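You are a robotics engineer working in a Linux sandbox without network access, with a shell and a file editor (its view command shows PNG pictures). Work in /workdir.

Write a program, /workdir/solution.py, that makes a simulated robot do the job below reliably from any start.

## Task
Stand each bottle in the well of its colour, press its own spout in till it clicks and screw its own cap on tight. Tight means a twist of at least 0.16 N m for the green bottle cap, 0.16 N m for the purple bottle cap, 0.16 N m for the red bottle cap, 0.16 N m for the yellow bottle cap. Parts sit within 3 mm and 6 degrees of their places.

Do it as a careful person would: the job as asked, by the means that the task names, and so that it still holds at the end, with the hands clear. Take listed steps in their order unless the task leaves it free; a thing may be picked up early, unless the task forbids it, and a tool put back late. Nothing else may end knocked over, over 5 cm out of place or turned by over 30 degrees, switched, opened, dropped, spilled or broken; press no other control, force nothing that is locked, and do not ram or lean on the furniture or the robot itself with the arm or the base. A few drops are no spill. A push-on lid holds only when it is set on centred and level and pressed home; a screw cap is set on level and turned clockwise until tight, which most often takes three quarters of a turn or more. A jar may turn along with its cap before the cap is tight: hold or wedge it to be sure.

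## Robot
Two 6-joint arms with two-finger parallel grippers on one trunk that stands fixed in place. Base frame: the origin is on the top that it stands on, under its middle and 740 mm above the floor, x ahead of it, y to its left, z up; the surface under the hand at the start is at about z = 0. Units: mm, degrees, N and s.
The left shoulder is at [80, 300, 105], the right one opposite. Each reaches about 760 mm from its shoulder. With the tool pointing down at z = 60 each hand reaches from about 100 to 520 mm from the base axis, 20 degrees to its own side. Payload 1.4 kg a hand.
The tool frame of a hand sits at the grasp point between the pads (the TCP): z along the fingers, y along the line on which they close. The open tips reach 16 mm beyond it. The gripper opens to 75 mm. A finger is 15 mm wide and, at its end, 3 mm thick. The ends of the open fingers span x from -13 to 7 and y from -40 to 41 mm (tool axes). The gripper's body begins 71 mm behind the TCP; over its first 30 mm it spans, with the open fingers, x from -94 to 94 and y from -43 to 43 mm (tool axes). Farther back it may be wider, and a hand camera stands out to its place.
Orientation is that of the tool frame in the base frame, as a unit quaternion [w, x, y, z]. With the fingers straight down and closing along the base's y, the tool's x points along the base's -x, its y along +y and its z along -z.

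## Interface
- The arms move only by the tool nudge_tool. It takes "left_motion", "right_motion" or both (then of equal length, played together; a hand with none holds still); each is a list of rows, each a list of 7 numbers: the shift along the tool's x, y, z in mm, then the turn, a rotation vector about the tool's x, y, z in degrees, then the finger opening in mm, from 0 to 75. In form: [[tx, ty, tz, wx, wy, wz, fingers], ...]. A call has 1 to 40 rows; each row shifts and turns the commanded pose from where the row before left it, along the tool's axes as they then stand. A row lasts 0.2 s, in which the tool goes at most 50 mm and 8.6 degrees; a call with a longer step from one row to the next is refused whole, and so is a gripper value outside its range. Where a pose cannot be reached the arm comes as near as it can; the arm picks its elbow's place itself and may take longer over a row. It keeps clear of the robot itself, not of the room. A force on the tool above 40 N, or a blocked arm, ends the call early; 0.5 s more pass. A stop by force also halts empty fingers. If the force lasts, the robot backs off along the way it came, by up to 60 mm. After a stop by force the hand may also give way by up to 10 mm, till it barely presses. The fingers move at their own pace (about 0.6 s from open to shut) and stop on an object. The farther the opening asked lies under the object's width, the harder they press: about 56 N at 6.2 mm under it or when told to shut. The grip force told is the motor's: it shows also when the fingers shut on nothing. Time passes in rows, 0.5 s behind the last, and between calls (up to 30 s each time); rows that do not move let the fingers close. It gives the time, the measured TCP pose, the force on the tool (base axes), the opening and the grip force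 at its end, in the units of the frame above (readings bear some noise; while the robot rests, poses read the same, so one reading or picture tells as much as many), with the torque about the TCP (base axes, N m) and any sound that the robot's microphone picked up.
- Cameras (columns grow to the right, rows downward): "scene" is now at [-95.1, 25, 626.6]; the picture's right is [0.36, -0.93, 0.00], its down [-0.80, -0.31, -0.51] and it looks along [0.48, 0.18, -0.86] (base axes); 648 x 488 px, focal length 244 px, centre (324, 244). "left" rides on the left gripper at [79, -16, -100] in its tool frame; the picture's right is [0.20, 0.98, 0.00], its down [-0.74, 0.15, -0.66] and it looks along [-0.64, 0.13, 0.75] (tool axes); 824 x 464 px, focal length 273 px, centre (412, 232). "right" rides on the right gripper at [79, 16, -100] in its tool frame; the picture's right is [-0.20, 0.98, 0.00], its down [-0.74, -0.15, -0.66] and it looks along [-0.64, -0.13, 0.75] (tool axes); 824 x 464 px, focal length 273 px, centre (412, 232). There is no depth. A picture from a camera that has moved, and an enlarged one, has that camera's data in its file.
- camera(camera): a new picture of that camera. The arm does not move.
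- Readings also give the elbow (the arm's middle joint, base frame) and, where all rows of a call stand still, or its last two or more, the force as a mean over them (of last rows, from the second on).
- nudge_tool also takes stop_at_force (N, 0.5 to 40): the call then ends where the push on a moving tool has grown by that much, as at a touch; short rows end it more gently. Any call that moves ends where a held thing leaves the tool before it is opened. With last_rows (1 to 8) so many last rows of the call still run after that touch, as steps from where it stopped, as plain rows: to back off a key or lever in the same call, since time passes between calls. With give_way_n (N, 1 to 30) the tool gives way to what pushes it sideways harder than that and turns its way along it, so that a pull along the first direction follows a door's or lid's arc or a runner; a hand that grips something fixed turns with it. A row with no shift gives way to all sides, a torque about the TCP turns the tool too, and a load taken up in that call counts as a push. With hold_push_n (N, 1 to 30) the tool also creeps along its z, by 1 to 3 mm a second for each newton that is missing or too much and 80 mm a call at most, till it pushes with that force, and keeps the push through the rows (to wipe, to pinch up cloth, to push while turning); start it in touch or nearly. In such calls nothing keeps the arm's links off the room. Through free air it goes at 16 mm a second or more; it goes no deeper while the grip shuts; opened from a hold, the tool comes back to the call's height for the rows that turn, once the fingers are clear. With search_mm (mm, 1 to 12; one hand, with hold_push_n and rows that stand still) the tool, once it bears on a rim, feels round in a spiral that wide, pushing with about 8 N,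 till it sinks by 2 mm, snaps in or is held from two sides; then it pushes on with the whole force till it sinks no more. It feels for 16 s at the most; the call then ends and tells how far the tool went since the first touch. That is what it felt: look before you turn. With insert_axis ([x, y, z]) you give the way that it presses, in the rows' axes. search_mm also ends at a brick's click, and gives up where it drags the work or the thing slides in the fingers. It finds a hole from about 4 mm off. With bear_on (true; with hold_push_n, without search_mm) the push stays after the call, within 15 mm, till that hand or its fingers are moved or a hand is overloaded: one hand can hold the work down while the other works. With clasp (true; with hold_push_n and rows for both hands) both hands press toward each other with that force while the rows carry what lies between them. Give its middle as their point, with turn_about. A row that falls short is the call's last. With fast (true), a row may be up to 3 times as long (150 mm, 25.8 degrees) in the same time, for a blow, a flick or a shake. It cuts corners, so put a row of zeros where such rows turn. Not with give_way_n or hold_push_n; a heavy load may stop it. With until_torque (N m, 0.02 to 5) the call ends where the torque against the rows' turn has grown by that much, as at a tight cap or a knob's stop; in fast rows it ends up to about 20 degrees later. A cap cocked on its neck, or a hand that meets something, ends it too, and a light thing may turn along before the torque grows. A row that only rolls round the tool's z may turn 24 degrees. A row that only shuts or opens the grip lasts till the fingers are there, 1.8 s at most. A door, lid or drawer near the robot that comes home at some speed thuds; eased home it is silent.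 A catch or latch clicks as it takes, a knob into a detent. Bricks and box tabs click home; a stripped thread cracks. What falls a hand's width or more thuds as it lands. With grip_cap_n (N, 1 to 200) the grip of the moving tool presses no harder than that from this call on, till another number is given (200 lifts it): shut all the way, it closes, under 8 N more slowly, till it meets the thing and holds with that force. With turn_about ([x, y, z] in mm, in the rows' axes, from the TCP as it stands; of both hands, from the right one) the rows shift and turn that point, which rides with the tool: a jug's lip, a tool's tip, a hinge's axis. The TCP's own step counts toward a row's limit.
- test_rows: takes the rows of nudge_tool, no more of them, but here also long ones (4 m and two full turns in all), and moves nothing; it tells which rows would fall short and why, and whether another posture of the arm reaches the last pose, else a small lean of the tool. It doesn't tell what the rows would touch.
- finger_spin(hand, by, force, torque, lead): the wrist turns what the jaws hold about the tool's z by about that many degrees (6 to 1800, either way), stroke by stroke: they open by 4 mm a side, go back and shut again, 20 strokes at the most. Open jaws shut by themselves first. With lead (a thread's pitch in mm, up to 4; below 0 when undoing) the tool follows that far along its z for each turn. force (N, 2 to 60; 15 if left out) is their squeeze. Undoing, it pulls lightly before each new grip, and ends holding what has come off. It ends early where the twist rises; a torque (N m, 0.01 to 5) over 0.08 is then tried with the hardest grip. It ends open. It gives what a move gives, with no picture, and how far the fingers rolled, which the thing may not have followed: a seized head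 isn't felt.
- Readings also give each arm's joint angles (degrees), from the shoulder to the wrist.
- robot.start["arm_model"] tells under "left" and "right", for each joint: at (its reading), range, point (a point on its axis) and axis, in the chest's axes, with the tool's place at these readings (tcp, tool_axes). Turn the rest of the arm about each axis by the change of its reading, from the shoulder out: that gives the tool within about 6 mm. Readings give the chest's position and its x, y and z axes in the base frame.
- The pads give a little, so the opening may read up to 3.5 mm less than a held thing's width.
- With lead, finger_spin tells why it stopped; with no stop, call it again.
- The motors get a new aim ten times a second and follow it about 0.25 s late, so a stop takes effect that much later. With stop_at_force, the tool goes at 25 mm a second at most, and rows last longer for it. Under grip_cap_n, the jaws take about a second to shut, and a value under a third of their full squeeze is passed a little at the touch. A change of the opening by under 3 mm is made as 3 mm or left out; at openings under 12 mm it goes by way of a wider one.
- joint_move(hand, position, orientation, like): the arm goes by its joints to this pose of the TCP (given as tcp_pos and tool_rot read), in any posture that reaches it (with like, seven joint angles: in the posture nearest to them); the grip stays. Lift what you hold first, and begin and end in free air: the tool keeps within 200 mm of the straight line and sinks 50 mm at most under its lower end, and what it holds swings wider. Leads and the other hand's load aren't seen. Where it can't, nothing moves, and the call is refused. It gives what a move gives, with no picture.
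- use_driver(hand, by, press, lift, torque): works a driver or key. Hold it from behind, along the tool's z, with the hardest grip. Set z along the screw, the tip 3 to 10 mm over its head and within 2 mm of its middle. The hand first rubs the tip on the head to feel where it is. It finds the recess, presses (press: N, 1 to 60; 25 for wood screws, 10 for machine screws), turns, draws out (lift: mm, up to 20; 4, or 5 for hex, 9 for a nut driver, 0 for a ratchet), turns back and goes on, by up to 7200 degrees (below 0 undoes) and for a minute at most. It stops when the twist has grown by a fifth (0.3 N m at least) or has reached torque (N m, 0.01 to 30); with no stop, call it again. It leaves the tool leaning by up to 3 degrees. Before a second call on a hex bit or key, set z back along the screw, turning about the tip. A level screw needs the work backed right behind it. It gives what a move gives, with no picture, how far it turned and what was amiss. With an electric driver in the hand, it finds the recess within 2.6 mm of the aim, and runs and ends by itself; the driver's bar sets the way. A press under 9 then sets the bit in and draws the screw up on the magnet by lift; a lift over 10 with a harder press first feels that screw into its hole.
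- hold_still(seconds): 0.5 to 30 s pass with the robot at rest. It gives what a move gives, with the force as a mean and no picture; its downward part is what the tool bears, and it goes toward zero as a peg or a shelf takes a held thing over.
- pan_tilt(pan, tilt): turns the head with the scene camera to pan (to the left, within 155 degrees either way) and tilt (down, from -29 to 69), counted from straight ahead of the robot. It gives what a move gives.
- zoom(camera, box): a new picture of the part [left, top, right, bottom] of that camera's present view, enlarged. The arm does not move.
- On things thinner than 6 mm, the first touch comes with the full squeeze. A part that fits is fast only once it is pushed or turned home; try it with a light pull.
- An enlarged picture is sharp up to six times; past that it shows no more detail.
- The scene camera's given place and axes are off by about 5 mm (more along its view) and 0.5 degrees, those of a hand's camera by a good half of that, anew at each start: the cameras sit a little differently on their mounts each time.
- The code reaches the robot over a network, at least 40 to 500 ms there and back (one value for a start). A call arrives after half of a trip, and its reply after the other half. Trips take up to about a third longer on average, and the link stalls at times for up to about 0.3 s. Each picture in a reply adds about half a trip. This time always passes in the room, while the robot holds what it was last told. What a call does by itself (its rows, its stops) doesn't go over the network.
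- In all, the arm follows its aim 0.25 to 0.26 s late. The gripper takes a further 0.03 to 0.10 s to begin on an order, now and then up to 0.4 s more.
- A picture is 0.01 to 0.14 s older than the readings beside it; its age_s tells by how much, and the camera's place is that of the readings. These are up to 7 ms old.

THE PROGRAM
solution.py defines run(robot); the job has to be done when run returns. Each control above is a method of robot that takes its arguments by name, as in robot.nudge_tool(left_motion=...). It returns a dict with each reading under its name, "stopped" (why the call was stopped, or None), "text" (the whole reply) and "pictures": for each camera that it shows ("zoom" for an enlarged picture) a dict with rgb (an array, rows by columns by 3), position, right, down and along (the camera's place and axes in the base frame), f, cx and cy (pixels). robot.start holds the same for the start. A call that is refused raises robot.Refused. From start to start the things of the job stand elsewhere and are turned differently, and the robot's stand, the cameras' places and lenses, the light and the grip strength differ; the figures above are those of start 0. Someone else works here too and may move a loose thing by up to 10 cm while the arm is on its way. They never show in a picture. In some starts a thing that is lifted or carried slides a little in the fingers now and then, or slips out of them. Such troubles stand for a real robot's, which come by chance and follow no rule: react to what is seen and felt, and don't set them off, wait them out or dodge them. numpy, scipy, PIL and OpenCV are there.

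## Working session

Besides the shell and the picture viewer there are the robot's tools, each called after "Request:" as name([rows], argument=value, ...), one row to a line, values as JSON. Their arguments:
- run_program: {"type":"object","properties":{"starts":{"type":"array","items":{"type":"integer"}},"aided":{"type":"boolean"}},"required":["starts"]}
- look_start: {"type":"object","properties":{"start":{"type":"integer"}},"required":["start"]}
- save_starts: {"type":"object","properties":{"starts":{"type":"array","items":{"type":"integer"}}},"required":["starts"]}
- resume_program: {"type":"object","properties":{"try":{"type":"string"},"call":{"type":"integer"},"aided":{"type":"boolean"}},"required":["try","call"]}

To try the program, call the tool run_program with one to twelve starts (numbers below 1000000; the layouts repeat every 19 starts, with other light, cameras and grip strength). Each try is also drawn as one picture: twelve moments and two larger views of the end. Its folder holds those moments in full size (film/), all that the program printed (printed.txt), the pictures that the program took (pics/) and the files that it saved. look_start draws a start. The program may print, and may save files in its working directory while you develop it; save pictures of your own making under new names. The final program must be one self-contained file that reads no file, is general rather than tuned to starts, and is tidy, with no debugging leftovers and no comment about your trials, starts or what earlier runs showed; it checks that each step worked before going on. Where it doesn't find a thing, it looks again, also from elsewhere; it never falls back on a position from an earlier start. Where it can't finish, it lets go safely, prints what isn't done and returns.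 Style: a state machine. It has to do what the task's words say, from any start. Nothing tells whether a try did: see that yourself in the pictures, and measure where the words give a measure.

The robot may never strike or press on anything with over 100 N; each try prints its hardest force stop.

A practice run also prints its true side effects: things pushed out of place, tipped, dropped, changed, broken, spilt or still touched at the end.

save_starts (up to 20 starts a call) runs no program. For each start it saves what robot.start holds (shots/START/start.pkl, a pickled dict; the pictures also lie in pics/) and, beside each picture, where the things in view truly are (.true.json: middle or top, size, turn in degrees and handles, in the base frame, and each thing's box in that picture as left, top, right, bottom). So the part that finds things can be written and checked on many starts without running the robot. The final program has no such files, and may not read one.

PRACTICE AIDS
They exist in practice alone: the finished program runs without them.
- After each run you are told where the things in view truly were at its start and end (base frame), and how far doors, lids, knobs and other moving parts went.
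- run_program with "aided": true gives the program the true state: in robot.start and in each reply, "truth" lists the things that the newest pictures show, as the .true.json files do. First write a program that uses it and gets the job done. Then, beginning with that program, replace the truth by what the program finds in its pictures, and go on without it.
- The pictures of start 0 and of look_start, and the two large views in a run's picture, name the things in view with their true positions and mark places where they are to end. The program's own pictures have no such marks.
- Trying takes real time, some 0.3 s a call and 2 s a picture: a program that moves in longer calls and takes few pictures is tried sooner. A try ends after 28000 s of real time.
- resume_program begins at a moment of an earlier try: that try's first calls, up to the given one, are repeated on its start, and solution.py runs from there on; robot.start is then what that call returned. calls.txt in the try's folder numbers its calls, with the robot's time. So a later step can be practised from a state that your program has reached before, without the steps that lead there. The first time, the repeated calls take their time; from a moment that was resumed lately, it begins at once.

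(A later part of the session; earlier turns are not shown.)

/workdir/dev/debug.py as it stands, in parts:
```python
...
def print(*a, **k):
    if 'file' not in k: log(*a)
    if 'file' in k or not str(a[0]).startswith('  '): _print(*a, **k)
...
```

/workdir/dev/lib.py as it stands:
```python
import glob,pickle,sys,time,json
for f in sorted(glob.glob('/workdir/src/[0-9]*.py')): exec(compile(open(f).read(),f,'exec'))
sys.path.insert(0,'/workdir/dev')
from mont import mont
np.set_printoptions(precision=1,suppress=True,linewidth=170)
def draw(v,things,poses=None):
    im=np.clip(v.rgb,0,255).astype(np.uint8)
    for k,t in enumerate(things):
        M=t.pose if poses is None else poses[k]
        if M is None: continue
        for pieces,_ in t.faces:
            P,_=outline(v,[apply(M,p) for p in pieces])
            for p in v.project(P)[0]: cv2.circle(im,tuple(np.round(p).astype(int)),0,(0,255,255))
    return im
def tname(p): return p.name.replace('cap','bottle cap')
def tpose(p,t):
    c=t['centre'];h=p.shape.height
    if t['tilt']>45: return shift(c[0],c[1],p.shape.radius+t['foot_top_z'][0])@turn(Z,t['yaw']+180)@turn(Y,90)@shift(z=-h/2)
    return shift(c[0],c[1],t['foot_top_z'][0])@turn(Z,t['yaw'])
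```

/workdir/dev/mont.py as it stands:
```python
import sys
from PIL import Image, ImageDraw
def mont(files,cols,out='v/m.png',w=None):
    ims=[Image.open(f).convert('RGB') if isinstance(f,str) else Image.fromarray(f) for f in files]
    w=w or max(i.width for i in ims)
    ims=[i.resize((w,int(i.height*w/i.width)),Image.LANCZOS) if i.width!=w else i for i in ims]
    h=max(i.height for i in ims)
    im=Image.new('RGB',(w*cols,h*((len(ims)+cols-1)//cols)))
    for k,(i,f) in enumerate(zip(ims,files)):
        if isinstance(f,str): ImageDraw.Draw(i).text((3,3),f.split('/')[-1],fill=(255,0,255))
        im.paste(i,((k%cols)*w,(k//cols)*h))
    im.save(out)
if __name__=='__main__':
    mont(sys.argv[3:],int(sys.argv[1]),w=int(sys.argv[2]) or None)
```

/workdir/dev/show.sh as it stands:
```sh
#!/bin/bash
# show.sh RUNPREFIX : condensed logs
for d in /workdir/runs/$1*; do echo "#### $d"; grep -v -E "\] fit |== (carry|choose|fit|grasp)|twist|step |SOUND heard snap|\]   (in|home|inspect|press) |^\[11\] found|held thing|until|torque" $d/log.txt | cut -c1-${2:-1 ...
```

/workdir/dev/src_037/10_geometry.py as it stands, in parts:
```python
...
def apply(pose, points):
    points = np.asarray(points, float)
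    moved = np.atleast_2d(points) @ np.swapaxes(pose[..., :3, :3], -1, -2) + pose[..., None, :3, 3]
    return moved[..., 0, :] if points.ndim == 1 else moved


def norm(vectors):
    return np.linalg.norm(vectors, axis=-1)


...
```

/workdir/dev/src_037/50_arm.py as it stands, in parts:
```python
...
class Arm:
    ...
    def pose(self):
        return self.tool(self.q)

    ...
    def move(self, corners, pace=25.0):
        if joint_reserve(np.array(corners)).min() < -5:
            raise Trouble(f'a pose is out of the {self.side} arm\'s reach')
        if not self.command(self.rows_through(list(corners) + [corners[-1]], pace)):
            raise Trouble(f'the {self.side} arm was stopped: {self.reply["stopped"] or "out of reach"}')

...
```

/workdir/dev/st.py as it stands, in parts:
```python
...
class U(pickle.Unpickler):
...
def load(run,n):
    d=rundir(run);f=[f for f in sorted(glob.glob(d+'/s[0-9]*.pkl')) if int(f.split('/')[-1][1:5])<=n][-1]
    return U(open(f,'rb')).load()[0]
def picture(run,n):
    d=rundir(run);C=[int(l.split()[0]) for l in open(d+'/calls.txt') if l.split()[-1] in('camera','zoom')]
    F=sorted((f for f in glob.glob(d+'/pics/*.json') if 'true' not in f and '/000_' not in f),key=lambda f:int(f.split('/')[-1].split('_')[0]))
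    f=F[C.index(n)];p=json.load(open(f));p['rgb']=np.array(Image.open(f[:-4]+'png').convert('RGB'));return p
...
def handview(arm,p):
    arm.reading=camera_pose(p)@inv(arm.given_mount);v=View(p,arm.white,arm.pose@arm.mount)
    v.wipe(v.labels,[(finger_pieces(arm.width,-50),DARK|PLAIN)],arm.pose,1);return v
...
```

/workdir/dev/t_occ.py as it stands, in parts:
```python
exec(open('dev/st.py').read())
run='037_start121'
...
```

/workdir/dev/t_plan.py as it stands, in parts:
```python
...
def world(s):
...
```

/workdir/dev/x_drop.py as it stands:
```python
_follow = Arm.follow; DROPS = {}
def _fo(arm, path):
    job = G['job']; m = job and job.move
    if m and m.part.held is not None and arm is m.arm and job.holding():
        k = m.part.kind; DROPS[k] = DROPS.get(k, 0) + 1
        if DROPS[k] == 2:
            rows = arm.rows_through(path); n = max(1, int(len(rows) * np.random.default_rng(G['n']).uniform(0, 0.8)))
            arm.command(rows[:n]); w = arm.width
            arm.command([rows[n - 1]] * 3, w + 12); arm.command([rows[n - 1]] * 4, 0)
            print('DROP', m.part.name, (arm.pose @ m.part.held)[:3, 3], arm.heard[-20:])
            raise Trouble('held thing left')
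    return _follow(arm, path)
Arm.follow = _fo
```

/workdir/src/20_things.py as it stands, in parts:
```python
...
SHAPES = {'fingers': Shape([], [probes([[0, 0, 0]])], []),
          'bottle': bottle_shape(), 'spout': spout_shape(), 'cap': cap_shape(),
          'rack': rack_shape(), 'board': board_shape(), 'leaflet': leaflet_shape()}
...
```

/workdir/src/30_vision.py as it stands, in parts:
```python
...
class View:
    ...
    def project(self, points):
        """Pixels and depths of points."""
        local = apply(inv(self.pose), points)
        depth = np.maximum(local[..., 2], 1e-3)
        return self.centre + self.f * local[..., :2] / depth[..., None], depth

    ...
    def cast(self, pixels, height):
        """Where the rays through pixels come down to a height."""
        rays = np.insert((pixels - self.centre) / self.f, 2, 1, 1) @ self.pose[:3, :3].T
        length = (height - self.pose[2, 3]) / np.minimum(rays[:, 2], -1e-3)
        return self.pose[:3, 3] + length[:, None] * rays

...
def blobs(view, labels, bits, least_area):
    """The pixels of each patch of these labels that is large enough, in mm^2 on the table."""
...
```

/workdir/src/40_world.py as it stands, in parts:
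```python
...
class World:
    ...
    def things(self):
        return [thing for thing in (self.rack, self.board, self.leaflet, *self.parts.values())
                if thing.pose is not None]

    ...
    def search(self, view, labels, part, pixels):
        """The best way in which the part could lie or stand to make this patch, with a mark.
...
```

```bash
cd /workdir; sh dev/show.sh 040 150; python build.py --resume 038_start0 135 --first choose --stop "all(b.done for b in job.world.of_kind('bottle'))"
```

```text
#### /workdir/runs/040_start6
[233] == approach red bottle left stage cost 11.7 w36 o50.0 pitch 75 t=0 cpu=3
[258] == lay_down t=413 cpu=5
[273] == approach red bottle left  cost 3.7 w36 o50.0 pitch 60 t=0 cpu=7
['/workdir/runs/038_start0/s0135_choose.pkl']
```

Request:
resume_program(try="038_start0", call=135)

```text
start 0: the program ran to its end; ended at 532 s after 187 calls; force stops 0; side effects: none; picture: runs/041_start0/film.png
truly, at the start (base frame, mm): green bottle middle [603.0, 465.0, 44.0], turned 75.0 degrees; purple bottle middle [599.0, 290.0, 44.0], turned -133.0 degrees; red bottle middle [306.0, 174.0, 44.0], turned 180.0 degrees; yellow bottle middle [714.0, 129.0, 44.0], turned -63.0 degrees; green spout middle [423.0, 56.0, 11.0], turned -80.0 degrees; green bottle cap middle [482.0, 36.0, 16.0], turned 28.0 degrees; purple spout middle [455.0, 103.0, 11.0], turned 150.0 degrees; purple bottle cap middle [585.0, 119.0, 16.0], turned -50.0 degrees; red spout middle [364.0, 3.0, 11.0], turned -162.0 degrees; red bottle cap middle [239.0, 224.0, 16.0], turned 122.0 degrees; yellow spout middle [262.0, -6.0, 11.0], turned 135.0 degrees; yellow bottle cap middle [204.0, -147.0, 16.0], turned -46.0 degrees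; bottle leaflet middle [557.0, -139.0, 133.0], turned -129.0 degrees; spout board middle [140.0, -13.0, 8.0], turned -135.0 degrees
truly, at the end (base frame, mm): green bottle middle [492.0, 226.0, 52.0], turned 45.0 degrees; purple bottle middle [441.0, 175.0, 52.0], turned 135.0 degrees; red bottle middle [389.0, 124.0, 52.0], turned 135.0 degrees; yellow bottle middle [340.0, 73.0, 52.0], turned -45.0 degrees; green spout middle [423.0, 56.0, 11.0], turned -80.0 degrees; green bottle cap middle [482.0, 36.0, 16.0], turned 28.0 degrees; purple spout middle [455.0, 103.0, 11.0], turned 150.0 degrees; purple bottle cap middle [331.0, -151.0, 16.0], turned 15.0 degrees; red spout middle [364.0, 3.0, 11.0], turned -162.0 degrees; red bottle cap middle [239.0, 224.0, 16.0], turned 122.0 degrees; yellow spout middle [262.0, -6.0, 11.0], turned 135.0 degrees; yellow bottle cap middle [204.0, -147.0, 16.0], turned -46.0 degrees; bottle leaflet middle [557.0, -139.0, 133.0], turned -129.0 degrees; spout board middle [140.0, -13.0, 8.0], turned -135.0 degrees
calls 322 done gb pb rb yb
```

```bash
cd /workdir; sh dev/show.sh 041 150; python build.py --resume 038_start10 102 --first choose --stop "all(b.done for b in job.world.of_kind('bottle'))"
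```

```text
#### /workdir/runs/041_start0
[137] == approach green bottle left  cost 2.7 w36 o50.0 pitch 50 t=0 cpu=2
[140] changed purple bottle [623.6 306.5  18. ] [650.9 277.6  18. ] dot 0.0 ev 0.00
[187] == approach yellow bottle left  cost 5.9 w21.5 o35.5 pitch 30 t=0 cpu=5
[228]   wiggled [ 1.1 -0.7 18.9] [1.4, -1.9, -1.9]
[230]   wiggled [ 2.  -0.7 10.4] [-0.6, -0.1, -0.4]
[238] == approach purple bottle left stage cost 13.7 w36 o60.0 pitch 60 t=0 cpu=8
[260] == lay_down t=455 cpu=11
[274] == approach purple bottle left  cost 3.7 w36 o50.0 pitch 60 t=0 cpu=12
['/workdir/runs/038_start10/s0102_choose.pkl']
```

Request:
resume_program(try="038_start10", call=102)

```text
start 10: the program ran to its end; ended at 462 s after 177 calls; force stops 0; side effects: none; picture: runs/042_start10/film.png
truly, at the start (base frame, mm): green bottle middle [620.0, 364.0, 44.0], turned 163.0 degrees; purple bottle middle [639.0, 194.0, 44.0], turned 137.0 degrees; red bottle middle [529.0, 61.0, 44.0], turned 83.0 degrees; yellow bottle middle [398.0, 288.0, 44.0], turned -106.0 degrees; green spout middle [157.0, -150.0, 11.0], turned 45.0 degrees; green bottle cap middle [398.0, -4.0, 16.0], turned 41.0 degrees; purple spout middle [148.0, 128.0, 11.0], turned 17.0 degrees; purple bottle cap middle [39.0, -138.0, 16.0], turned 52.0 degrees; red spout middle [317.0, 228.0, 11.0], turned 10.0 degrees; red bottle cap middle [240.0, -152.0, 16.0], turned 107.0 degrees; yellow spout middle [490.0, 130.0, 11.0], turned -26.0 degrees; yellow bottle cap middle [395.0, -169.0, 16.0], turned 97.0 degrees; bottle leaflet middle [688.0, -28.0, 133.0], turned -134.0 degrees; spout board middle [140.0, -13.0, 8.0], turned -135.0 degrees
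truly, at the end (base frame, mm): green bottle middle [493.0, 226.0, 52.0], turned 135.0 degrees; purple bottle middle [442.0, 175.0, 52.0], turned 135.0 degrees; red bottle middle [391.0, 124.0, 52.0], turned 135.0 degrees; yellow bottle middle [340.0, 73.0, 52.0], turned -135.0 degrees; green spout middle [157.0, -150.0, 11.0], turned 45.0 degrees; green bottle cap middle [398.0, -4.0, 16.0], turned 41.0 degrees; purple spout middle [148.0, 128.0, 11.0], turned 17.0 degrees; purple bottle cap middle [39.0, -138.0, 16.0], turned 52.0 degrees; red bottle cap middle [240.0, -152.0, 16.0], turned 107.0 degrees; yellow bottle cap middle [395.0, -169.0, 16.0], turned 97.0 degrees; spout board middle [140.0, -13.0, 8.0], turned -135.0 degrees; bottle leaflet middle [688.0, -28.0, 133.0], turned -134.0 degrees
calls 279 done gb pb rb yb
```

```bash
cd /workdir; sh dev/show.sh 042 150
```

```text
#### /workdir/runs/042_start10
[104] == approach green bottle left  cost 2.6 w36 o50.0 pitch 50 t=0 cpu=2
[146]   wiggled [ 0.6 -0.  16. ] [-1.3, -0.2, -1.2]
[155] == approach purple bottle left  cost 2.7 w36 o50.0 pitch 50 t=0 cpu=5
[201] == approach red bottle left stage cost 11.0 w36 o50.0 pitch 75 t=0 cpu=9
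[224] == lay_down t=392 cpu=11
[236] == approach red bottle left  cost 3.4 w36 o50.0 pitch 60 t=0 cpu=13
```

```bash
cd /workdir; python build.py --resume 038_start6 367 --first choose --stop "job.world.parts['spout','purple'].done or job.troubles>12"
```

```text
['/workdir/runs/038_start6/s0367_choose.pkl']
```

Request:
resume_program(try="038_start6", call=367)

```text
start 6: the program ran to its end; ended at 911 s after 194 calls; force stops 0; side effects: none; picture: runs/043_start6/film.png
truly, at the start (base frame, mm): green bottle middle [322.0, 231.0, 44.0], turned 0.0 degrees; purple bottle middle [478.0, 83.0, 44.0], turned -38.0 degrees; red bottle middle [545.0, 312.0, 44.0], turned 97.0 degrees; yellow bottle middle [409.0, 260.0, 44.0], turned 141.0 degrees; green spout middle [300.0, -222.0, 11.0], turned 7.0 degrees; green bottle cap middle [389.0, 27.0, 16.0], turned -162.0 degrees; purple spout middle [219.0, -102.0, 11.0], turned 131.0 degrees; purple bottle cap middle [429.0, -47.0, 16.0], turned -40.0 degrees; red spout middle [292.0, 182.0, 11.0], turned -36.0 degrees; red bottle cap middle [363.0, -82.0, 16.0], turned 87.0 degrees; yellow spout middle [52.0, 86.0, 11.0], turned -175.0 degrees; yellow bottle cap middle [232.0, -184.0, 16.0], turned 7.0 degrees; bottle leaflet middle [567.0, -130.0, 133.0], turned -134.0 degrees; spout board middle [140.0, -13.0, 8.0], turned -135.0 degrees
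truly, at the end (base frame, mm): green bottle middle [493.0, 226.0, 52.0], turned -45.0 degrees; purple bottle middle [442.0, 176.0, 52.0], turned -45.0 degrees; red bottle middle [526.0, 299.0, 18.0], turned 87.0 degrees; yellow bottle middle [339.0, 74.0, 52.0], turned 135.0 degrees; green spout middle [493.0, 226.0, 102.0], turned -140.0 degrees; green bottle cap middle [274.0, 267.0, 16.0], turned -45.0 degrees; purple spout middle [442.0, 176.0, 102.0], turned -29.0 degrees; purple bottle cap middle [429.0, -47.0, 16.0], turned -40.0 degrees; red spout middle [292.0, 182.0, 11.0], turned -36.0 degrees; red bottle cap middle [380.0, -84.0, 16.0], turned -5.0 degrees; yellow spout middle [339.0, 74.0, 102.0], turned -124.0 degrees; yellow bottle cap middle [232.0, -184.0, 16.0], turned 7.0 degrees; bottle leaflet middle [567.0, -130.0, 133.0], turned -134.0 degrees; spout board middle [140.0, -13.0, 8.0], turned -135.0 degrees
calls 561 done gb pb yb gs ps ys
```

```bash
cd /workdir; cut -c1-190 runs/043*/log.txt | grep -v "  in " | head -40
```

```text
[367] == choose t=0 cpu=1
[369] fit [ 0.5  0.1  0.6 -0.   0.1  0. ] [0.8 0.8 0.6] rack:0.49 board:0.65 green bottle:0.41 purple bottle:0.37 red bottle:0.55 yellow bottle:0.32 green cap:0.90 purple cap:0.94 yellow cap
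[369] changed red cap [410.8 -88.7  16. ] [379.  -85.7  15.8] dot 1.0 ev 1.13
[369] changed purple spout [333.8 -44.1  10.3] [ 368.1 -181.3   10.2] dot 0.2 ev 0.00
[369] == approach green spout left  cost 11.2 w20.4 o36.4 pitch 40 t=0 cpu=2
[373] changed green spout [ 299.7 -223.3   10.3] [ 304.3 -223.2   10.2] dot -1.0 ev 0.00
[373] fit [-0.7  1.2 -0.6  0.4  0.1 -0.2] [0.5 0.6 0.3] rack:0.25 green bottle:0.27 purple bottle:0.27 purple cap:0.61 red cap:0.72 yellow cap:1.00 green spout:0.90 purple spout:0.91
[373] == choose t=0 cpu=2
[376] fit [ 0.4  0.2  0.5 -0.   0.  -0. ] [0.7 0.8 0.6] rack:0.51 board:0.65 green bottle:0.41 purple bottle:0.37 red bottle:0.56 yellow bottle:0.35 green cap:0.90 purple cap:0.92 red cap:0.
[376] == approach green spout right stage cost 8.5 w20.4 o34.4 pitch 70 t=0 cpu=6
[379] changed green spout [ 300.6 -222.    10.2] [ 300.7 -223.8   10.2] dot -1.0 ev 0.00
[379] fit [-0.9  0.8  0.3  0.1  0.2 -0.1] [0.4 0.6 0.4] rack:0.60 purple cap:0.81 red cap:0.77 yellow cap:0.92 green spout:0.97 purple spout:0.82
[382] fit [-0.  -0.  -0.3  0.   0.   0. ] [0.7 0.8 0.6] green spout:0.95
[382] == grasp green spout right stage cost 4.3 w20.4 o34.4 pitch 70 t=0 cpu=9
[392] fit [-0.  0.  0. -0.  0. -0.] [0. 0. 0.] green spout:0.52[ 0.7 -0.  -1.3]
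[392] == carry t=0 cpu=10
[393] == lay_down t=672 cpu=12
[394] fit [-0. -0.  0.  0. -0.  0.] [0. 0. 0.] green spout:0.41[0.3 0.2 0. ]
[406] fit [ 0.7 -0.2 -0.1 -0.1 -0.2 -0. ] [0.5 0.2 0.3] rack:0.76 purple bottle:0.39 green cap:0.54 green spout:0.97 red spout:0.85
[406] == choose t=0 cpu=13
[409] fit [ 0.3  0.1  0.8 -0.   0.1 -0. ] [0.7 0.8 0.6] rack:0.49 board:0.66 green bottle:0.39 purple bottle:0.35 red bottle:0.56 yellow bottle:0.35 green cap:0.91 purple cap:0.93 red cap:0.
[409] == approach green spout left  cost 4.1 w20.4 o34.4 pitch 70 t=0 cpu=13
[411] fit [-0.5  0.5  1.1 -0.1 -0.  -0. ] [0.3 0.4 0.4] rack:0.67 board:0.75 yellow bottle:0.47 green cap:0.92 purple cap:0.68 green spout:0.91 red spout:0.94
[414] fit [ 0. -0.  0.  0.  0. -0.] [0.7 0.8 0.6] green spout:0.91
[414] == grasp green spout left  cost 4.2 w20.4 o34.4 pitch 70 t=0 cpu=14
[429] fit [ 0.  0. -0. -0. -0. -0.] [0. 0. 0.] green spout:0.35[-0.  -0.1  0.4]
[429] fit [-0. -0.  0.  0.  0.  0.] [0. 0. 0.] green spout:0.36[ 0.1  0.2 -0.3]
[429] fit [-0. -0. -0.  0. -0.  0.] [0. 0. 0.] green spout:0.06[3.1 0.1 2.2]
[429] fit [-0. -0. -0.  0. -0.  0.] [0. 0. 0.] green spout:0.25[6.4 0.  0.6]
[429] == carry t=0 cpu=14
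[430] == fit t=730 cpu=15
[433] fit [ 0.6 -1.4  0.7 -0.2 -0.2 -0.1] [0.6 0.5 0.4] rack:0.28 green bottle:0.40 purple bottle:0.43 red bottle:0.65
[434] fit [ 0.  0. -0. -0.  0. -0.] [0. 0. 0.] green spout:0.31[-0.3 -0.1  0.1]
[434] fit [-0. -0.  0.  0. -0.  0.] [0. 0. 0.] green spout:0.31[ 1.   0.1 -1.2]
[434] fit [ 0. -0.  0.  0.  0.  0.] [0. 0. 0.] green spout:0.06[-0.5 -0.  -0.5]
[434] fit [-0. -0. -0.  0. -0.  0.] [0. 0. 0.] green spout:0.28[5.9 0.  1.4]
[437] fit [ 0.5 -0.3  0.3 -0.1 -0.1 -0. ] [0.4 0.4 0.3] rack:0.47 green bottle:0.47 purple bottle:0.64 red bottle:0.60
[444]   home [ 2.3 -1.4  1. ] [-2.7, 0.8, 0.2]
[448] fit [ 0.   0.2 -0.2 -0.   0.   0. ] [0.6 0.6 0.4] green bottle:0.57 red bottle:0.74
[448] fit [ 0.  0.  0.  0. -0.  0.] [0. 0. 0.] green spout:0.86
```

```bash
cd /workdir; cat > dev/t_tilt.py <<'E'
exec(open('dev/st.py').read())
import re
for d in sorted(glob.glob(f'runs/{sys.argv[1]}*')):
    run=d.split('/')[1]+'';out=[]
    for f in sorted(glob.glob(d+'/s*_grasp.pkl')):
        n=int(f.split('/')[-1][1:5]);job=U(open(f,'rb')).load()[0];part,arm=job.move.part,job.move.arm
        if part.kind!='spout': continue
        for t in job.world.things(): t.shape=SHAPES[t.kind]
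        C=[int(l.split()[0]) for l in open(d+'/calls.txt') if l.split()[-1] in('camera','zoom')]
        F=sorted((f for f in glob.glob(d+'/pics/*.json') if 'true' not in f and '/000_' not in f),key=lambda f:int(f.split('/')[-1].split('_')[0]))
        g=F[C.index(n)];p=json.load(open(g));p['rgb']=np.array(Image.open(g[:-4]+'png').convert('RGB'))
        v=handview(arm,p);old=part.pose;S=part.shape;R=S.rests;M=[]
        px=max(blobs(v,v.labels,part.bits,80),key=lambda b:-norm(v.cast(b,10).mean(0)-part.middle));part.pose=None
        for i in (0,2,3):
            S.rests=[R[i]];M.append(job.world.search(v,v.labels,part,px)[0])
        S.rests=R
        out.append(f'{n}:'+'/'.join(f'{m:.2f}' for m in M)+('***' if max(M[1:])>M[0] else ''))
    print(run,' '.join(out),flush=True)
E
python dev/t_tilt.py 038_start6; python dev/t_tilt.py 037
```

```text
038_start6 278:1.92/1.43/1.84 348:1.96/1.59/1.69 375:1.71/1.43/1.94*** 407:1.95/1.56/1.69 439:1.91/1.47/1.75
037_start103 47:1.92/1.60/1.66 269:1.89/1.42/1.68 336:1.90/1.52/1.77 439:1.97/1.29/1.44 477:1.83/1.46/1.74 544:1.96/1.91/1.87 581:1.97/1.59/1.66
037_start111 61:1.30/1.63/1.56*** 258:1.61/1.39/1.68*** 317:1.87/1.41/1.76 374:1.79/1.49/1.34 428:1.92/1.67/1.63 461:1.95/1.56/1.68
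037_start114 263:1.95/1.47/1.91 322:1.93/1.64/1.64 387:1.84/1.53/1.59 425:1.86/1.40/1.75 483:1.68/1.58/1.46 511:1.96/1.65/1.72
037_start116 197:1.98/1.48/1.65 252:1.83/1.64/1.57 305:1.95/1.86/1.85 356:1.97/1.88/1.88 391:1.90/1.44/1.80
037_start118 180:1.88/1.45/1.77 304:1.85/1.49/1.78 373:1.92/1.47/1.81 435:1.95/1.45/1.88 502:1.93/1.58/1.63 539:1.94/1.47/1.79
037_start119 222:1.96/1.49/1.70 275:1.91/1.51/1.82 338:1.97/1.45/1.76 372:1.86/1.47/1.74 435:1.95/1.57/1.47 472:1.91/1.49/1.87
037_start121 243:1.98/1.61/1.66 287:1.92/1.55/1.63 345:1.89/1.62/1.62 407:1.94/1.55/1.68 442:1.76/1.49/1.40
037_start123 230:1.90/1.50/1.83 317:1.83/1.57/1.60 388:1.63/1.47/1.52 422:1.92/1.48/1.80 485:1.93/1.55/1.59 517:1.91/1.59/1.82
037_start125 343:1.98/1.58/1.69 408:1.92/1.66/1.71 461:1.95/1.65/1.70 524:1.96/1.61/1.68
037_start128 224:1.96/1.45/1.67 283:1.90/1.73/1.59 338:1.98/1.50/1.61 402:1.94/1.56/1.62 436:1.89/1.46/1.79
037_start129 247:1.86/1.45/1.76 306:1.84/1.51/1.36 367:1.93/1.59/1.62 397:1.96/1.57/1.86 459:1.87/1.46/1.71 489:1.96/1.54/1.75
037_start131 228:1.95/1.51/1.88 287:1.83/1.32/1.73 353:1.79/1.43/1.41 415:1.89/1.60/1.62
```

```bash
cd /workdir; python - <<'E'
exec(open('dev/st.py').read())
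for n in (369,375):
    job=load('038_start6',n);p=job.world.parts['spout','purple'];print(n,p.middle,p.pose[:3,2]*100)
ims=[]
for run,n in (('038_start6',375),('037_start111',61),('037_start111',258)):
    job=load(run,n);part,arm=job.move.part,job.move.arm
    for t in job.world.things(): t.shape=SHAPES[t.kind]
    v=handview(arm,picture(run,n));S=part.shape;R=S.rests
    px=max(blobs(v,v.labels,part.bits,80),key=lambda b:-norm(v.cast(b,10).mean(0)-part.middle));print(run,n,part.name,part.middle,part.pose[:3,2]*100);part.pose=None
    for i in (0,2,3):
        S.rests=[R[i]];m,M=job.world.search(v,v.labels,part,px);print('  ',round(m,2),apply(M,S.middle),M[:3,2]*100)
        im=draw(v,[part],[M]);c=v.project(apply(M,S.middle)[None])[0][0].astype(int);im=np.pad(im,((100,100),(100,100),(0,0)))[c[1]:c[1]+200,c[0]:c[0]+200]
        Image.fromarray(im).save(f'v/t{len(ims)}.png');ims.append(f'v/t{len(ims)}.png')
    S.rests=R
E
python dev/mont.py 3 330 v/t[0-8].png
```

```text
369 [329.4 -39.   10.3] [ 74.9 -66.2   0. ]
375 [319.9 -29.1  10.3] [ 61.1 -79.2   0. ]
038_start6 375 purple spout [319.9 -29.1  10.3] [ 61.1 -79.2   0. ]
   1.71 [319.9 -29.2  10.2] [ 60.7 -79.4   0. ]
   1.43 [319.  -27.9  10.1] [ 46.9 -70.1 -53.7]
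   1.94 [319.9 -28.6  11.8] [ 60.2 -70.9  36.8]
037_start111 61 green spout [286.8 248.8  24. ] [ -0.   0. 100.]
   1.31 [286.5 249.5  18.2] [-52.6  85.    0. ]
   1.67 [288.2 246.6  18.1] [ 44.3 -71.7 -53.7]
   1.5 [285.8 248.4  19.8] [-88.   30.   36.8]
037_start111 258 green spout [ 48.7 552.1  16. ] [  0.   0. 100.]
   1.63 [ 45.  555.9  10.2] [-68.3  73.    0. ]
   1.4 [ 44.7 555.2  10.1] [-75.8  37.  -53.7]
   1.68 [ 44.  556.6  11.8] [-65.2  66.3  36.8]
```

View /workdir/v/m.png

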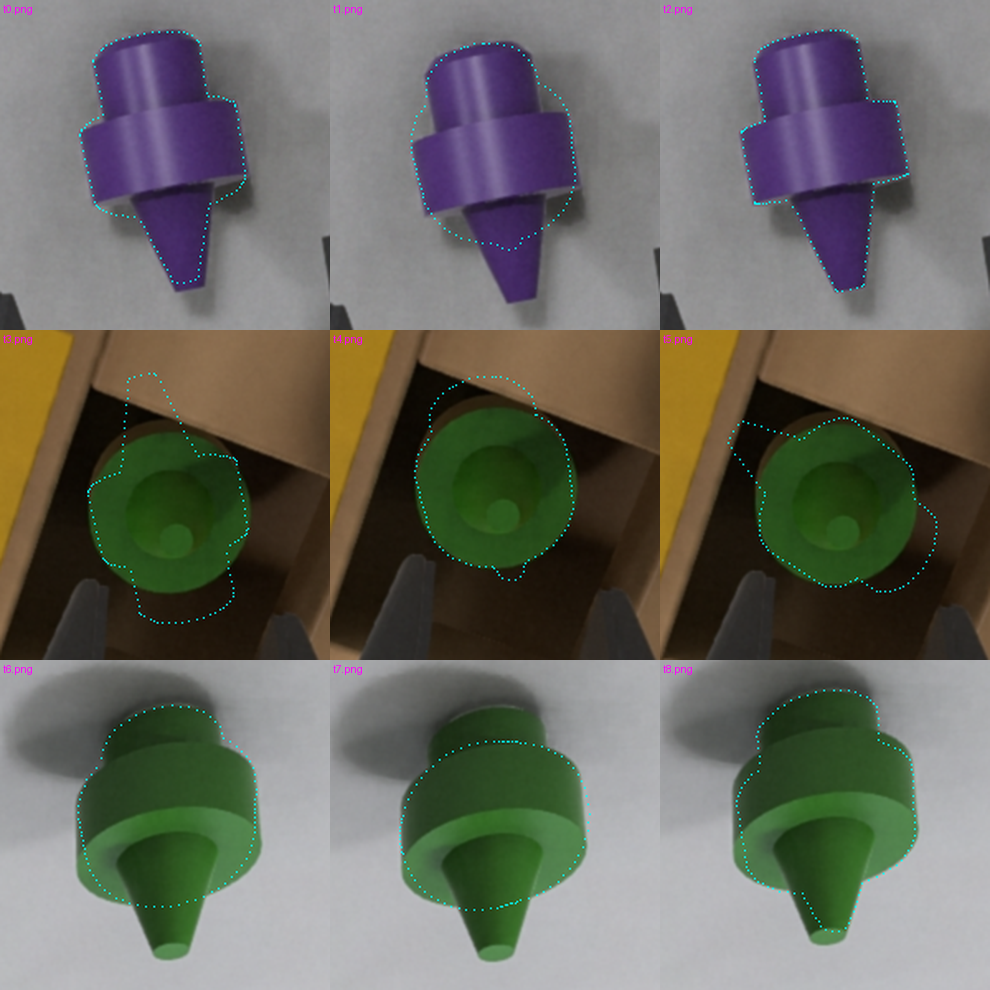

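```bash
cd /workdir; python build.py --extra dev/x_drop.py
```

```text
(no output)
```

Request:
run_program(starts=[1,5,7,9,14,15,17,18])

```text
start 1: the program ran to its end; ended at 2098 s after 1157 calls; force stops 0; side effects: none; picture: runs/044_start1/film.png
truly, at the start (base frame, mm): green bottle middle [642.0, 331.0, 44.0], turned -105.0 degrees; purple bottle middle [497.0, 57.0, 44.0], turned 44.0 degrees; red bottle middle [495.0, 347.0, 44.0], turned 28.0 degrees; yellow bottle middle [366.0, 192.0, 44.0], turned 108.0 degrees; green spout middle [280.0, 144.0, 11.0], turned -3.0 degrees; green bottle cap middle [250.0, 200.0, 16.0], turned -116.0 degrees; purple spout middle [258.0, -192.0, 11.0], turned -5.0 degrees; purple bottle cap middle [371.0, 23.0, 16.0], turned -153.0 degrees; red spout middle [436.0, 7.0, 11.0], turned -89.0 degrees; red bottle cap middle [359.0, -212.0, 16.0], turned -107.0 degrees; yellow spout middle [335.0, 66.0, 24.0], turned 168.0 degrees; yellow bottle cap middle [410.0, -74.0, 16.0], turned -106.0 degrees; bottle leaflet middle [670.0, -80.0, 133.0], turned -136.0 degrees; spout board middle [140.0, -13.0, 8.0], turned -135.0 degrees
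truly, at the end (base frame, mm): green bottle middle [492.0, 226.0, 52.0], turned -138.0 degrees; purple bottle middle [441.0, 175.0, 52.0], turned 43.0 degrees; red bottle middle [390.0, 124.0, 52.0], turned -138.0 degrees; yellow bottle middle [339.0, 74.0, 52.0], turned 132.0 degrees; green bottle cap middle [492.0, 226.0, 101.0], turned 164.0 degrees; purple bottle cap middle [441.0, 175.0, 101.0], turned -171.0 degrees; red bottle cap middle [390.0, 124.0, 101.0], turned -113.0 degrees; yellow bottle cap middle [339.0, 74.0, 101.0], turned -120.0 degrees
DROP red bottle [462.4 246.4 106.2] 
carry: held thing left
DROP yellow spout [336.8 -79.3 101.9] thud
carry: held thing left
DROP red cap [ 368.6 -212.1   51.3] 
carry: held thing left
All bottles stand in their wells, with spouts in and caps tight.
calls 1157 done gb pb rb yb gc pc rc yc gs ps rs ys

start 5: the program ran to its end; ended at 1783 s after 965 calls; force stops 0; side effects: none; picture: runs/044_start5/film.png
truly, at the start (base frame, mm): green bottle middle [452.0, 63.0, 44.0], turned -134.0 degrees; purple bottle middle [286.0, 209.0, 44.0], turned -109.0 degrees; red bottle middle [496.0, 171.0, 44.0], turned 20.0 degrees; yellow bottle middle [423.0, 273.0, 44.0], turned 84.0 degrees; green spout middle [10.0, 89.0, 11.0], turned -82.0 degrees; green bottle cap middle [223.0, 138.0, 16.0], turned -180.0 degrees; purple spout middle [284.0, -332.0, 11.0], turned 55.0 degrees; purple bottle cap middle [473.0, -40.0, 16.0], turned 62.0 degrees; red spout middle [186.0, 84.0, 11.0], turned 60.0 degrees; red bottle cap middle [346.0, -65.0, 16.0], turned 161.0 degrees; yellow spout middle [432.0, -114.0, 11.0], turned -156.0 degrees; yellow bottle cap middle [280.0, -205.0, 16.0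], turned -52.0 degrees; bottle leaflet middle [541.0, -208.0, 133.0], turned -138.0 degrees; spout board middle [34.0, -119.0, 8.0], turned -135.0 degrees
truly, at the end (base frame, mm): green bottle middle [386.0, 120.0, 52.0], turned -137.0 degrees; purple bottle middle [335.0, 69.0, 52.0], turned -137.0 degrees; red bottle middle [284.0, 18.0, 52.0], turned -48.0 degrees; yellow bottle middle [233.0, -33.0, 52.0], turned 42.0 degrees; green bottle cap middle [386.0, 120.0, 101.0], turned 84.0 degrees; purple bottle cap middle [335.0, 69.0, 101.0], turned 164.0 degrees; red bottle cap middle [284.0, 18.0, 101.0], turned -138.0 degrees; yellow bottle cap middle [233.0, -33.0, 101.0], turned -167.0 degrees; spout board middle [34.0, -119.0, 8.0], turned -135.0 degrees
DROP green bottle [439.5  67.4  44. ] 
carry: held thing left
DROP purple spout [ 415.8 -139.5  136.7] thud
carry: held thing left
grasp: the right arm was stopped: out of reach
lay_down: the left hand is not where it should be
DROP green cap [290.2 104.6 136.4] 
carry: held thing left
All bottles stand in their wells, with spouts in and caps tight.
calls 965 done gb pb rb yb gc pc rc yc gs ps rs ys

start 7: the program ran to its end; ended at 2150 s after 1009 calls; force stops 0; side effects: none; picture: runs/044_start7/film.png
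truly, at the start (base frame, mm): green bottle middle [587.0, 325.0, 44.0], turned 69.0 degrees; purple bottle middle [360.0, 241.0, 44.0], turned -123.0 degrees; red bottle middle [641.0, 183.0, 44.0], turned 118.0 degrees; yellow bottle middle [777.0, 362.0, 44.0], turned 159.0 degrees; green spout middle [286.0, 146.0, 11.0], turned 137.0 degrees; green bottle cap middle [337.0, -7.0, 16.0], turned -116.0 degrees; purple spout middle [268.0, 16.0, 11.0], turned -76.0 degrees; purple bottle cap middle [412.0, 32.0, 16.0], turned 137.0 degrees; red spout middle [318.0, -97.0, 11.0], turned 178.0 degrees; red bottle cap middle [296.0, 315.0, 16.0], turned -169.0 degrees; yellow spout middle [446.0, 348.0, 11.0], turned -18.0 degrees; yellow bottle cap middle [138.0, 108.0, 16.0], turned -62.0 degrees; spout board middle [175.0, 23.0, 8.0], turned -135.0 degrees; bottle leaflet middle [702.0, -13.0, 133.0], turned -140.0 degrees
truly, at the end (base frame, mm): green bottle middle [527.0, 262.0, 52.0], turned 43.0 degrees; purple bottle middle [477.0, 211.0, 52.0], turned -137.0 degrees; red bottle middle [426.0, 160.0, 52.0], turned 42.0 degrees; yellow bottle middle [375.0, 109.0, 52.0], turned 132.0 degrees; green bottle cap middle [527.0, 262.0, 101.0], turned -127.0 degrees; purple bottle cap middle [477.0, 211.0, 101.0], turned -160.0 degrees; red bottle cap middle [426.0, 160.0, 101.0], turned 161.0 degrees; yellow bottle cap middle [375.0, 109.0, 101.0], turned -130.0 degrees
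DROP green bottle [594.9 313.9  48.5] 
carry: held thing left
DROP purple spout [265.7  63.2  58.6] 
carry: held thing left
DROP green cap [366.4 -32.7 210.7] thud
carry: held thing left
All bottles stand in their wells, with spouts in and caps tight.
calls 1009 done gb pb rb yb gc pc rc yc gs ps rs ys

start 9: the program ran to its end; ended at 2118 s after 987 calls; force stops 0; side effects: none; picture: runs/044_start9/film.png
truly, at the start (base frame, mm): green bottle middle [562.0, 421.0, 44.0], turned 115.0 degrees; purple bottle middle [764.0, 355.0, 44.0], turned -175.0 degrees; red bottle middle [678.0, 427.0, 44.0], turned 42.0 degrees; yellow bottle middle [630.0, 496.0, 44.0], turned 109.0 degrees; green spout middle [436.0, -165.0, 11.0], turned 36.0 degrees; green bottle cap middle [267.0, -57.0, 16.0], turned 112.0 degrees; purple spout middle [146.0, 125.0, 11.0], turned -179.0 degrees; purple bottle cap middle [479.0, 333.0, 16.0], turned -163.0 degrees; red spout middle [329.0, 222.0, 11.0], turned 156.0 degrees; red bottle cap middle [240.0, -112.0, 16.0], turned -44.0 degrees; yellow spout middle [476.0, 117.0, 11.0], turned -32.0 degrees; yellow bottle cap middle [403.0, -25.0, 16.0], turned -63.0 degrees; spout board middle [175.0, 23.0, 8.0], turned -135.0 degrees; bottle leaflet middle [725.0, 18.0, 133.0], turned -127.0 degrees
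truly, at the end (base frame, mm): green bottle middle [528.0, 262.0, 52.0], turned 42.0 degrees; purple bottle middle [477.0, 211.0, 52.0], turned 132.0 degrees; red bottle middle [426.0, 160.0, 52.0], turned -47.0 degrees; yellow bottle middle [375.0, 109.0, 52.0], turned -137.0 degrees; green bottle cap middle [528.0, 262.0, 101.0], turned 148.0 degrees; purple bottle cap middle [477.0, 211.0, 101.0], turned 148.0 degrees; red bottle cap middle [426.0, 160.0, 101.0], turned -138.0 degrees; yellow bottle cap middle [375.0, 109.0, 101.0], turned -148.0 degrees
DROP yellow bottle [534.9 317.5 152.5] thud
carry: held thing left
DROP yellow spout [454.9  69.2 155.9] snapthud
carry: held thing left
DROP green cap [278.2 -33.8  54.4] 
carry: held thing left
All bottles stand in their wells, with spouts in and caps tight.
calls 987 done gb pb rb yb gc pc rc yc gs ps rs ys

start 14: the program ran to its end; ended at 1984 s after 1066 calls; force stops 0; side effects: none; picture: runs/044_start14/film.png
truly, at the start (base frame, mm): green bottle middle [28.0, 108.0, 44.0], turned -8.0 degrees; purple bottle middle [300.0, -156.0, 44.0], turned 180.0 degrees; red bottle middle [183.0, -34.0, 44.0], turned -176.0 degrees; yellow bottle middle [347.0, 31.0, 44.0], turned 109.0 degrees; green spout middle [545.0, -86.0, 11.0], turned -33.0 degrees; green bottle cap middle [766.0, -284.0, 16.0], turned -115.0 degrees; purple spout middle [474.0, -527.0, 11.0], turned -83.0 degrees; purple bottle cap middle [167.0, -132.0, 16.0], turned -45.0 degrees; red spout middle [468.0, -426.0, 11.0], turned 47.0 degrees; red bottle cap middle [707.0, -139.0, 16.0], turned -86.0 degrees; yellow spout middle [558.0, -277.0, 11.0], turned -144.0 degrees; yellow bottle cap middle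 [672.0, -365.0, 16.0], turned 128.0 degrees; spout board middle [543.0, -390.0, 8.0], turned -45.0 degrees; bottle leaflet middle [604.0, 138.0, 133.0], turned -43.0 degrees
truly, at the end (base frame, mm): green bottle middle [304.0, -38.0, 52.0], turned -138.0 degrees; purple bottle middle [355.0, -89.0, 52.0], turned -138.0 degrees; red bottle middle [406.0, -140.0, 52.0], turned 132.0 degrees; yellow bottle middle [457.0, -191.0, 52.0], turned 135.0 degrees; green bottle cap middle [304.0, -38.0, 101.0], turned -78.0 degrees; purple bottle cap middle [355.0, -89.0, 101.0], turned -109.0 degrees; red bottle cap middle [406.0, -140.0, 101.0], turned -111.0 degrees; yellow spout middle [457.0, -191.0, 102.0], turned 154.0 degrees; yellow bottle cap middle [457.0, -191.0, 101.0], turned 140.0 degrees; spout board middle [543.0, -390.0, 8.0], turned -45.0 degrees
DROP purple bottle [ 329.8 -108.9   49.1] 
carry: held thing left
DROP green spout [356.9 -54.1 180.8] thud
carry: held thing left
DROP green cap [630.2  -5.2 164.6] thud
carry: held thing left
All bottles stand in their wells, with spouts in and caps tight.
calls 1066 done gb pb rb yb gc pc rc yc gs ps rs ys

start 15: the program ran to its end; ended at 2259 s after 1071 calls; force stops 0; side effects: none; picture: runs/044_start15/film.png
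truly, at the start (base frame, mm): green bottle middle [610.0, 255.0, 44.0], turned -156.0 degrees; purple bottle middle [475.0, 280.0, 44.0], turned 72.0 degrees; red bottle middle [526.0, 134.0, 44.0], turned 27.0 degrees; yellow bottle middle [725.0, 111.0, 44.0], turned 156.0 degrees; green spout middle [218.0, -48.0, 11.0], turned -88.0 degrees; green bottle cap middle [-5.0, -182.0, 16.0], turned 26.0 degrees; purple spout middle [218.0, -203.0, 11.0], turned -162.0 degrees; purple bottle cap middle [234.0, -117.0, 16.0], turned -110.0 degrees; red spout middle [307.0, 199.0, 11.0], turned 147.0 degrees; red bottle cap middle [409.0, -57.0, 16.0], turned 49.0 degrees; yellow spout middle [393.0, 191.0, 11.0], turned 69.0 degrees; yellow bottle cap middle [458.0, 8.0, 16.0], turned -17.0 degrees; bottle leaflet middle [600.0, -149.0, 133.0], turned -137.0 degrees; spout board middle [105.0, -48.0, 8.0], turned -135.0 degrees
truly, at the end (base frame, mm): green bottle middle [457.0, 191.0, 52.0], turned -138.0 degrees; purple bottle middle [406.0, 140.0, 52.0], turned 42.0 degrees; red bottle middle [355.0, 89.0, 52.0], turned -138.0 degrees; yellow bottle middle [304.0, 38.0, 52.0], turned 132.0 degrees; green bottle cap middle [457.0, 191.0, 101.0], turned 158.0 degrees; purple bottle cap middle [406.0, 140.0, 101.0], turned -146.0 degrees; red bottle cap middle [355.0, 89.0, 101.0], turned 178.0 degrees; yellow bottle cap middle [304.0, 38.0, 101.0], turned -168.0 degrees
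DROP green bottle [502.6 222.3  59.9] 
carry: held thing left
carry: the left arm was stopped: stopped in row 5 (left hand): the held thing left the tool; the commanded pose is now the measured one
DROP green spout [237.8  61.6 133.3] thud
carry: held thing left
grasp: the fingers closed to 23.4 mm on the yellow spout
DROP red cap [398.6 -13.7  68. ] 
carry: held thing left
All bottles stand in their wells, with spouts in and caps tight.
calls 1071 done gb pb rb yb gc pc rc yc gs ps rs ys

start 17: the program ran to its end; ended at 2014 s after 996 calls; force stops 0; side effects: none; picture: runs/044_start17/film.png
truly, at the start (base frame, mm): green bottle middle [605.0, 400.0, 44.0], turned -162.0 degrees; purple bottle middle [330.0, 209.0, 44.0], turned 27.0 degrees; red bottle middle [433.0, 344.0, 44.0], turned -28.0 degrees; yellow bottle middle [313.0, 279.0, 44.0], turned 64.0 degrees; green spout middle [404.0, -107.0, 11.0], turned -69.0 degrees; green bottle cap middle [367.0, -156.0, 16.0], turned -123.0 degrees; purple spout middle [328.0, -106.0, 11.0], turned -29.0 degrees; purple bottle cap middle [260.0, -77.0, 16.0], turned 73.0 degrees; red spout middle [183.0, -148.0, 11.0], turned -94.0 degrees; red bottle cap middle [242.0, 228.0, 16.0], turned 69.0 degrees; yellow spout middle [545.0, 31.0, 11.0], turned -73.0 degrees; yellow bottle cap middle [438.0, 5.0, 16.0], turned 120.0 degrees; bottle leaflet middle [676.0, -45.0, 133.0], turned -139.0 degrees; spout board middle [140.0, -13.0, 8.0], turned -135.0 degrees
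truly, at the end (base frame, mm): green bottle middle [492.0, 226.0, 52.0], turned -138.0 degrees; purple bottle middle [441.0, 175.0, 52.0], turned 42.0 degrees; red bottle middle [390.0, 124.0, 52.0], turned -48.0 degrees; yellow bottle middle [339.0, 74.0, 52.0], turned 42.0 degrees; green bottle cap middle [492.0, 226.0, 101.0], turned -88.0 degrees; purple bottle cap middle [441.0, 175.0, 101.0], turned 148.0 degrees; red bottle cap middle [390.0, 124.0, 101.0], turned 152.0 degrees; yellow bottle cap middle [339.0, 74.0, 101.0], turned -124.0 degrees
DROP green bottle [568.4 320.   50.8] 
carry: held thing left
DROP green spout [437.9 -67.7  66.8] 
carry: held thing left
DROP green cap [ 368.3 -156.3   68. ] 
carry: held thing left
All bottles stand in their wells, with spouts in and caps tight.
calls 996 done gb pb rb yb gc pc rc yc gs ps rs ys

start 18: the program ran to its end; ended at 2023 s after 1035 calls; force stops 0; side effects: paste purple spout on the floor; picture: runs/044_start18/film.png
truly, at the start (base frame, mm): green bottle middle [521.0, 347.0, 44.0], turned -99.0 degrees; purple bottle middle [678.0, 196.0, 44.0], turned -168.0 degrees; red bottle middle [445.0, 267.0, 44.0], turned -168.0 degrees; yellow bottle middle [349.0, 330.0, 44.0], turned 122.0 degrees; green spout middle [273.0, 295.0, 11.0], turned -175.0 degrees; green bottle cap middle [138.0, -121.0, 16.0], turned -83.0 degrees; purple spout middle [285.0, -3.0, 11.0], turned -38.0 degrees; purple bottle cap middle [346.0, -74.0, 16.0], turned -67.0 degrees; red spout middle [252.0, 181.0, 11.0], turned -13.0 degrees; red bottle cap middle [488.0, 102.0, 16.0], turned 161.0 degrees; yellow spout middle [170.0, 143.0, 11.0], turned -1.0 degrees; yellow bottle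 cap middle [471.0, 19.0, 16.0], turned 95.0 degrees; spout board middle [175.0, 23.0, 8.0], turned -135.0 degrees; bottle leaflet middle [703.0, -14.0, 133.0], turned -127.0 degrees
truly, at the end (base frame, mm): green bottle middle [528.0, 262.0, 52.0], turned -138.0 degrees; purple bottle middle [477.0, 211.0, 52.0], turned 134.0 degrees; red bottle middle [426.0, 160.0, 52.0], turned 133.0 degrees; yellow bottle middle [375.0, 109.0, 52.0], turned 42.0 degrees; green bottle cap middle [528.0, 262.0, 101.0], turned -154.0 degrees; purple spout middle [-297.0, 318.0, -729.0], turned 47.0 degrees; purple bottle cap middle [346.0, -74.0, 16.0], turned -67.0 degrees; red bottle cap middle [426.0, 160.0, 101.0], turned -48.0 degrees; yellow bottle cap middle [375.0, 109.0, 101.0], turned -117.0 degrees
DROP green bottle [527.8 353.6  54.2] 
carry: held thing left
DROP purple spout [345.3 137.  191.1] thudthud
carry: held thing left
DROP yellow cap [478.6  36.4  59.5] 
carry: held thing left
Not done: purple cap, purple spout
calls 1035 done gb pb rb yb gc rc yc gs rs ys
```

```bash
cd /workdir; sh dev/show.sh 044_start15 160 | head -60; sh dev/show.sh 044_start5 160 | grep -B8 -A4 "out of reach\|not where"; grep -l "carry: .*held thing left the tool" runs/*/log.txt
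```

```text
#### /workdir/runs/044_start15
[0] == fold t=0 cpu=1
[2] == survey t=9 cpu=1
[12] == calibrate t=0 cpu=6
[27] == calibrate t=0 cpu=9
[43] == approach purple bottle left  cost 2.2 w36 o50.0 pitch 70 t=0 cpu=21
[85] == approach green bottle left  cost 2.2 w36 o50.0 pitch 60 t=0 cpu=30
[111] DROP green bottle [502.6 222.3  59.9] 
[111] == recover t=235 cpu=31
[116] == search t=0 cpu=32
[122] found green bottle [573.7 213.5  18. ] tilt 90 ev 0.00
[124] == approach red bottle left  cost 2.3 w36 o50.0 pitch 60 t=0 cpu=40
[144] == recover t=302 cpu=41
[147] changed green bottle [573.7 213.5  18. ] [597.8 238.   18. ] dot 0.0 ev 0.00
[150] found red bottle [499.7 155.8  18. ] tilt 90 ev 0.00
[150] == approach yellow bottle left  cost 3.1 w36 o50.0 pitch 30 t=0 cpu=49
[198] == approach red bottle left  cost 17.5 w21.5 o45.5 pitch 72 t=0 cpu=58
[234]   wiggled [-1.3 -0.5 18.8] [-0.4, -1.1, -1.3]
[243] == approach green bottle left stage cost 11.4 w36 o50.0 pitch 60 t=0 cpu=68
[268] == lay_down t=537 cpu=70
[281] == approach green bottle left  cost 3.8 w36 o50.0 pitch 60 t=0 cpu=79
[329] == approach purple spout right  cost 4.2 w20.4 o34.4 pitch 70 t=0 cpu=81
[356]   wiggled [-0.4  0.1 -1. ] [-0.7, -1.8, 0.6]
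[361] == press t=0 cpu=83
[380] == approach green spout right  cost 5.0 w20.4 o34.4 pitch 80 t=0 cpu=85
[398] SOUND heard thud
[399] DROP green spout [237.8  61.6 133.3] thud
[399] == recover t=768 cpu=87
[402] found green spout [244.3 336.7  10.2] tilt 90 ev 0.00
[404] == approach green spout left  cost 4.2 w20.4 o34.4 pitch 70 t=0 cpu=88
[436] == press t=0 cpu=90
[451] == approach red spout left stage cost 8.5 w20.4 o34.4 pitch 80 t=0 cpu=96
[469] == lay_down t=894 cpu=100
[482] == approach red spout left  cost 4.5 w20.4 o34.4 pitch 70 t=0 cpu=102
[519] changed red cap [399.6 -51.3  15.7] [399.3 -71.9  15.8] dot 0.4 ev 0.00
[519] == press t=0 cpu=104
[522] changed red cap [399.8 -71.7  15.8] [400.6 -52.7  15.8] dot 0.3 ev 1.12
[542] == approach yellow spout left stage cost 16.6 w32 o48.0 pitch 45 t=0 cpu=113
[559] grasp: the fingers closed to 23.4 mm on the yellow spout
[559] == recover t=1037 cpu=114
[564] == approach yellow spout left stage cost 14.4 w13.5 o27.5 pitch 75 t=0 cpu=122
[585] == lay_down t=1096 cpu=127
[597] == approach yellow spout left  cost 4.7 w20.4 o34.4 pitch 60 t=0 cpu=128
[630] == press t=0 cpu=131
[649] == approach purple cap right  cost 3.9 w32 o46.0 pitch 80 t=0 cpu=134
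[684] == screw t=0 cpu=138
[740] == approach red cap right  cost 4.8 w32 o46.0 pitch 50 t=0 cpu=142
[762] DROP red cap [398.6 -13.7  68. ] 
[762] == recover t=1475 cpu=143
[765] found red cap [392.4 -21.1  15.8] tilt 90 ev 1.10
[767] == approach red cap right  cost 4.9 w32 o46.0 pitch 50 t=0 cpu=145
[807] == screw t=0 cpu=148
[862] == approach yellow cap left  cost 7.9 w32 o46.0 pitch 70 t=0 cpu=151
[901] == screw t=0 cpu=153
[949] == approach green cap right stage cost 15.6 w32 o56.0 pitch 48 t=0 cpu=163
[968] == lay_down t=2009 cpu=178
[981] == approach green cap left  cost 2.4 w32 o46.0 pitch 60 t=0 cpu=180
[1016] == screw t=0 cpu=181
[1071] == report t=2259 cpu=182
[1071] All bottles stand in their wells, with spouts in and caps tight.
[320] DROP purple spout [ 415.8 -139.5  136.7] thud
[320] == recover t=507 cpu=51
[325] found purple spout [ 379.1 -128.7   10.2] tilt 90 ev 0.00
[325] == approach purple spout right  cost 8.4 w20.4 o34.4 pitch 70 t=0 cpu=53
[331] changed purple spout [ 379.5 -131.3   10.2] [411.9 -50.6  10.2] dot 0.9 ev 0.00
[357]   wiggled [-0.7 -0.3  0.9] [0.3, 0.2, -0.6]
[362] == press t=0 cpu=55
[378] == approach green spout right stage cost 19.1 w13.5 o20.5 pitch 60 t=0 cpu=61
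[397] STOP None [('right hand out of reach, approached as far as the arm can', "row 1 (row 1: the arm would meet the robot's body; short by 5.0 mm and 0.0 degre
[397] grasp: the right arm was stopped: out of reach
[397] == recover t=630 cpu=61
[404] == approach green spout left stage cost 28.7 w20.4 o36.4 pitch 70 t=0 cpu=65
[424] == lay_down t=718 cpu=100
[425] lay_down: the left hand is not where it should be
[425] == recover t=0 cpu=101
[427] == lay_down t=727 cpu=105
[438] changed green spout [261.8 234.2  10.2] [261.7 219.9  11.8] dot 0.9 ev 0.00
[440] == approach green spout left  cost 4.1 w20.4 o34.4 pitch 88 t=0 cpu=106
runs/038_start6/log.txt
runs/044_start15/log.txt
```

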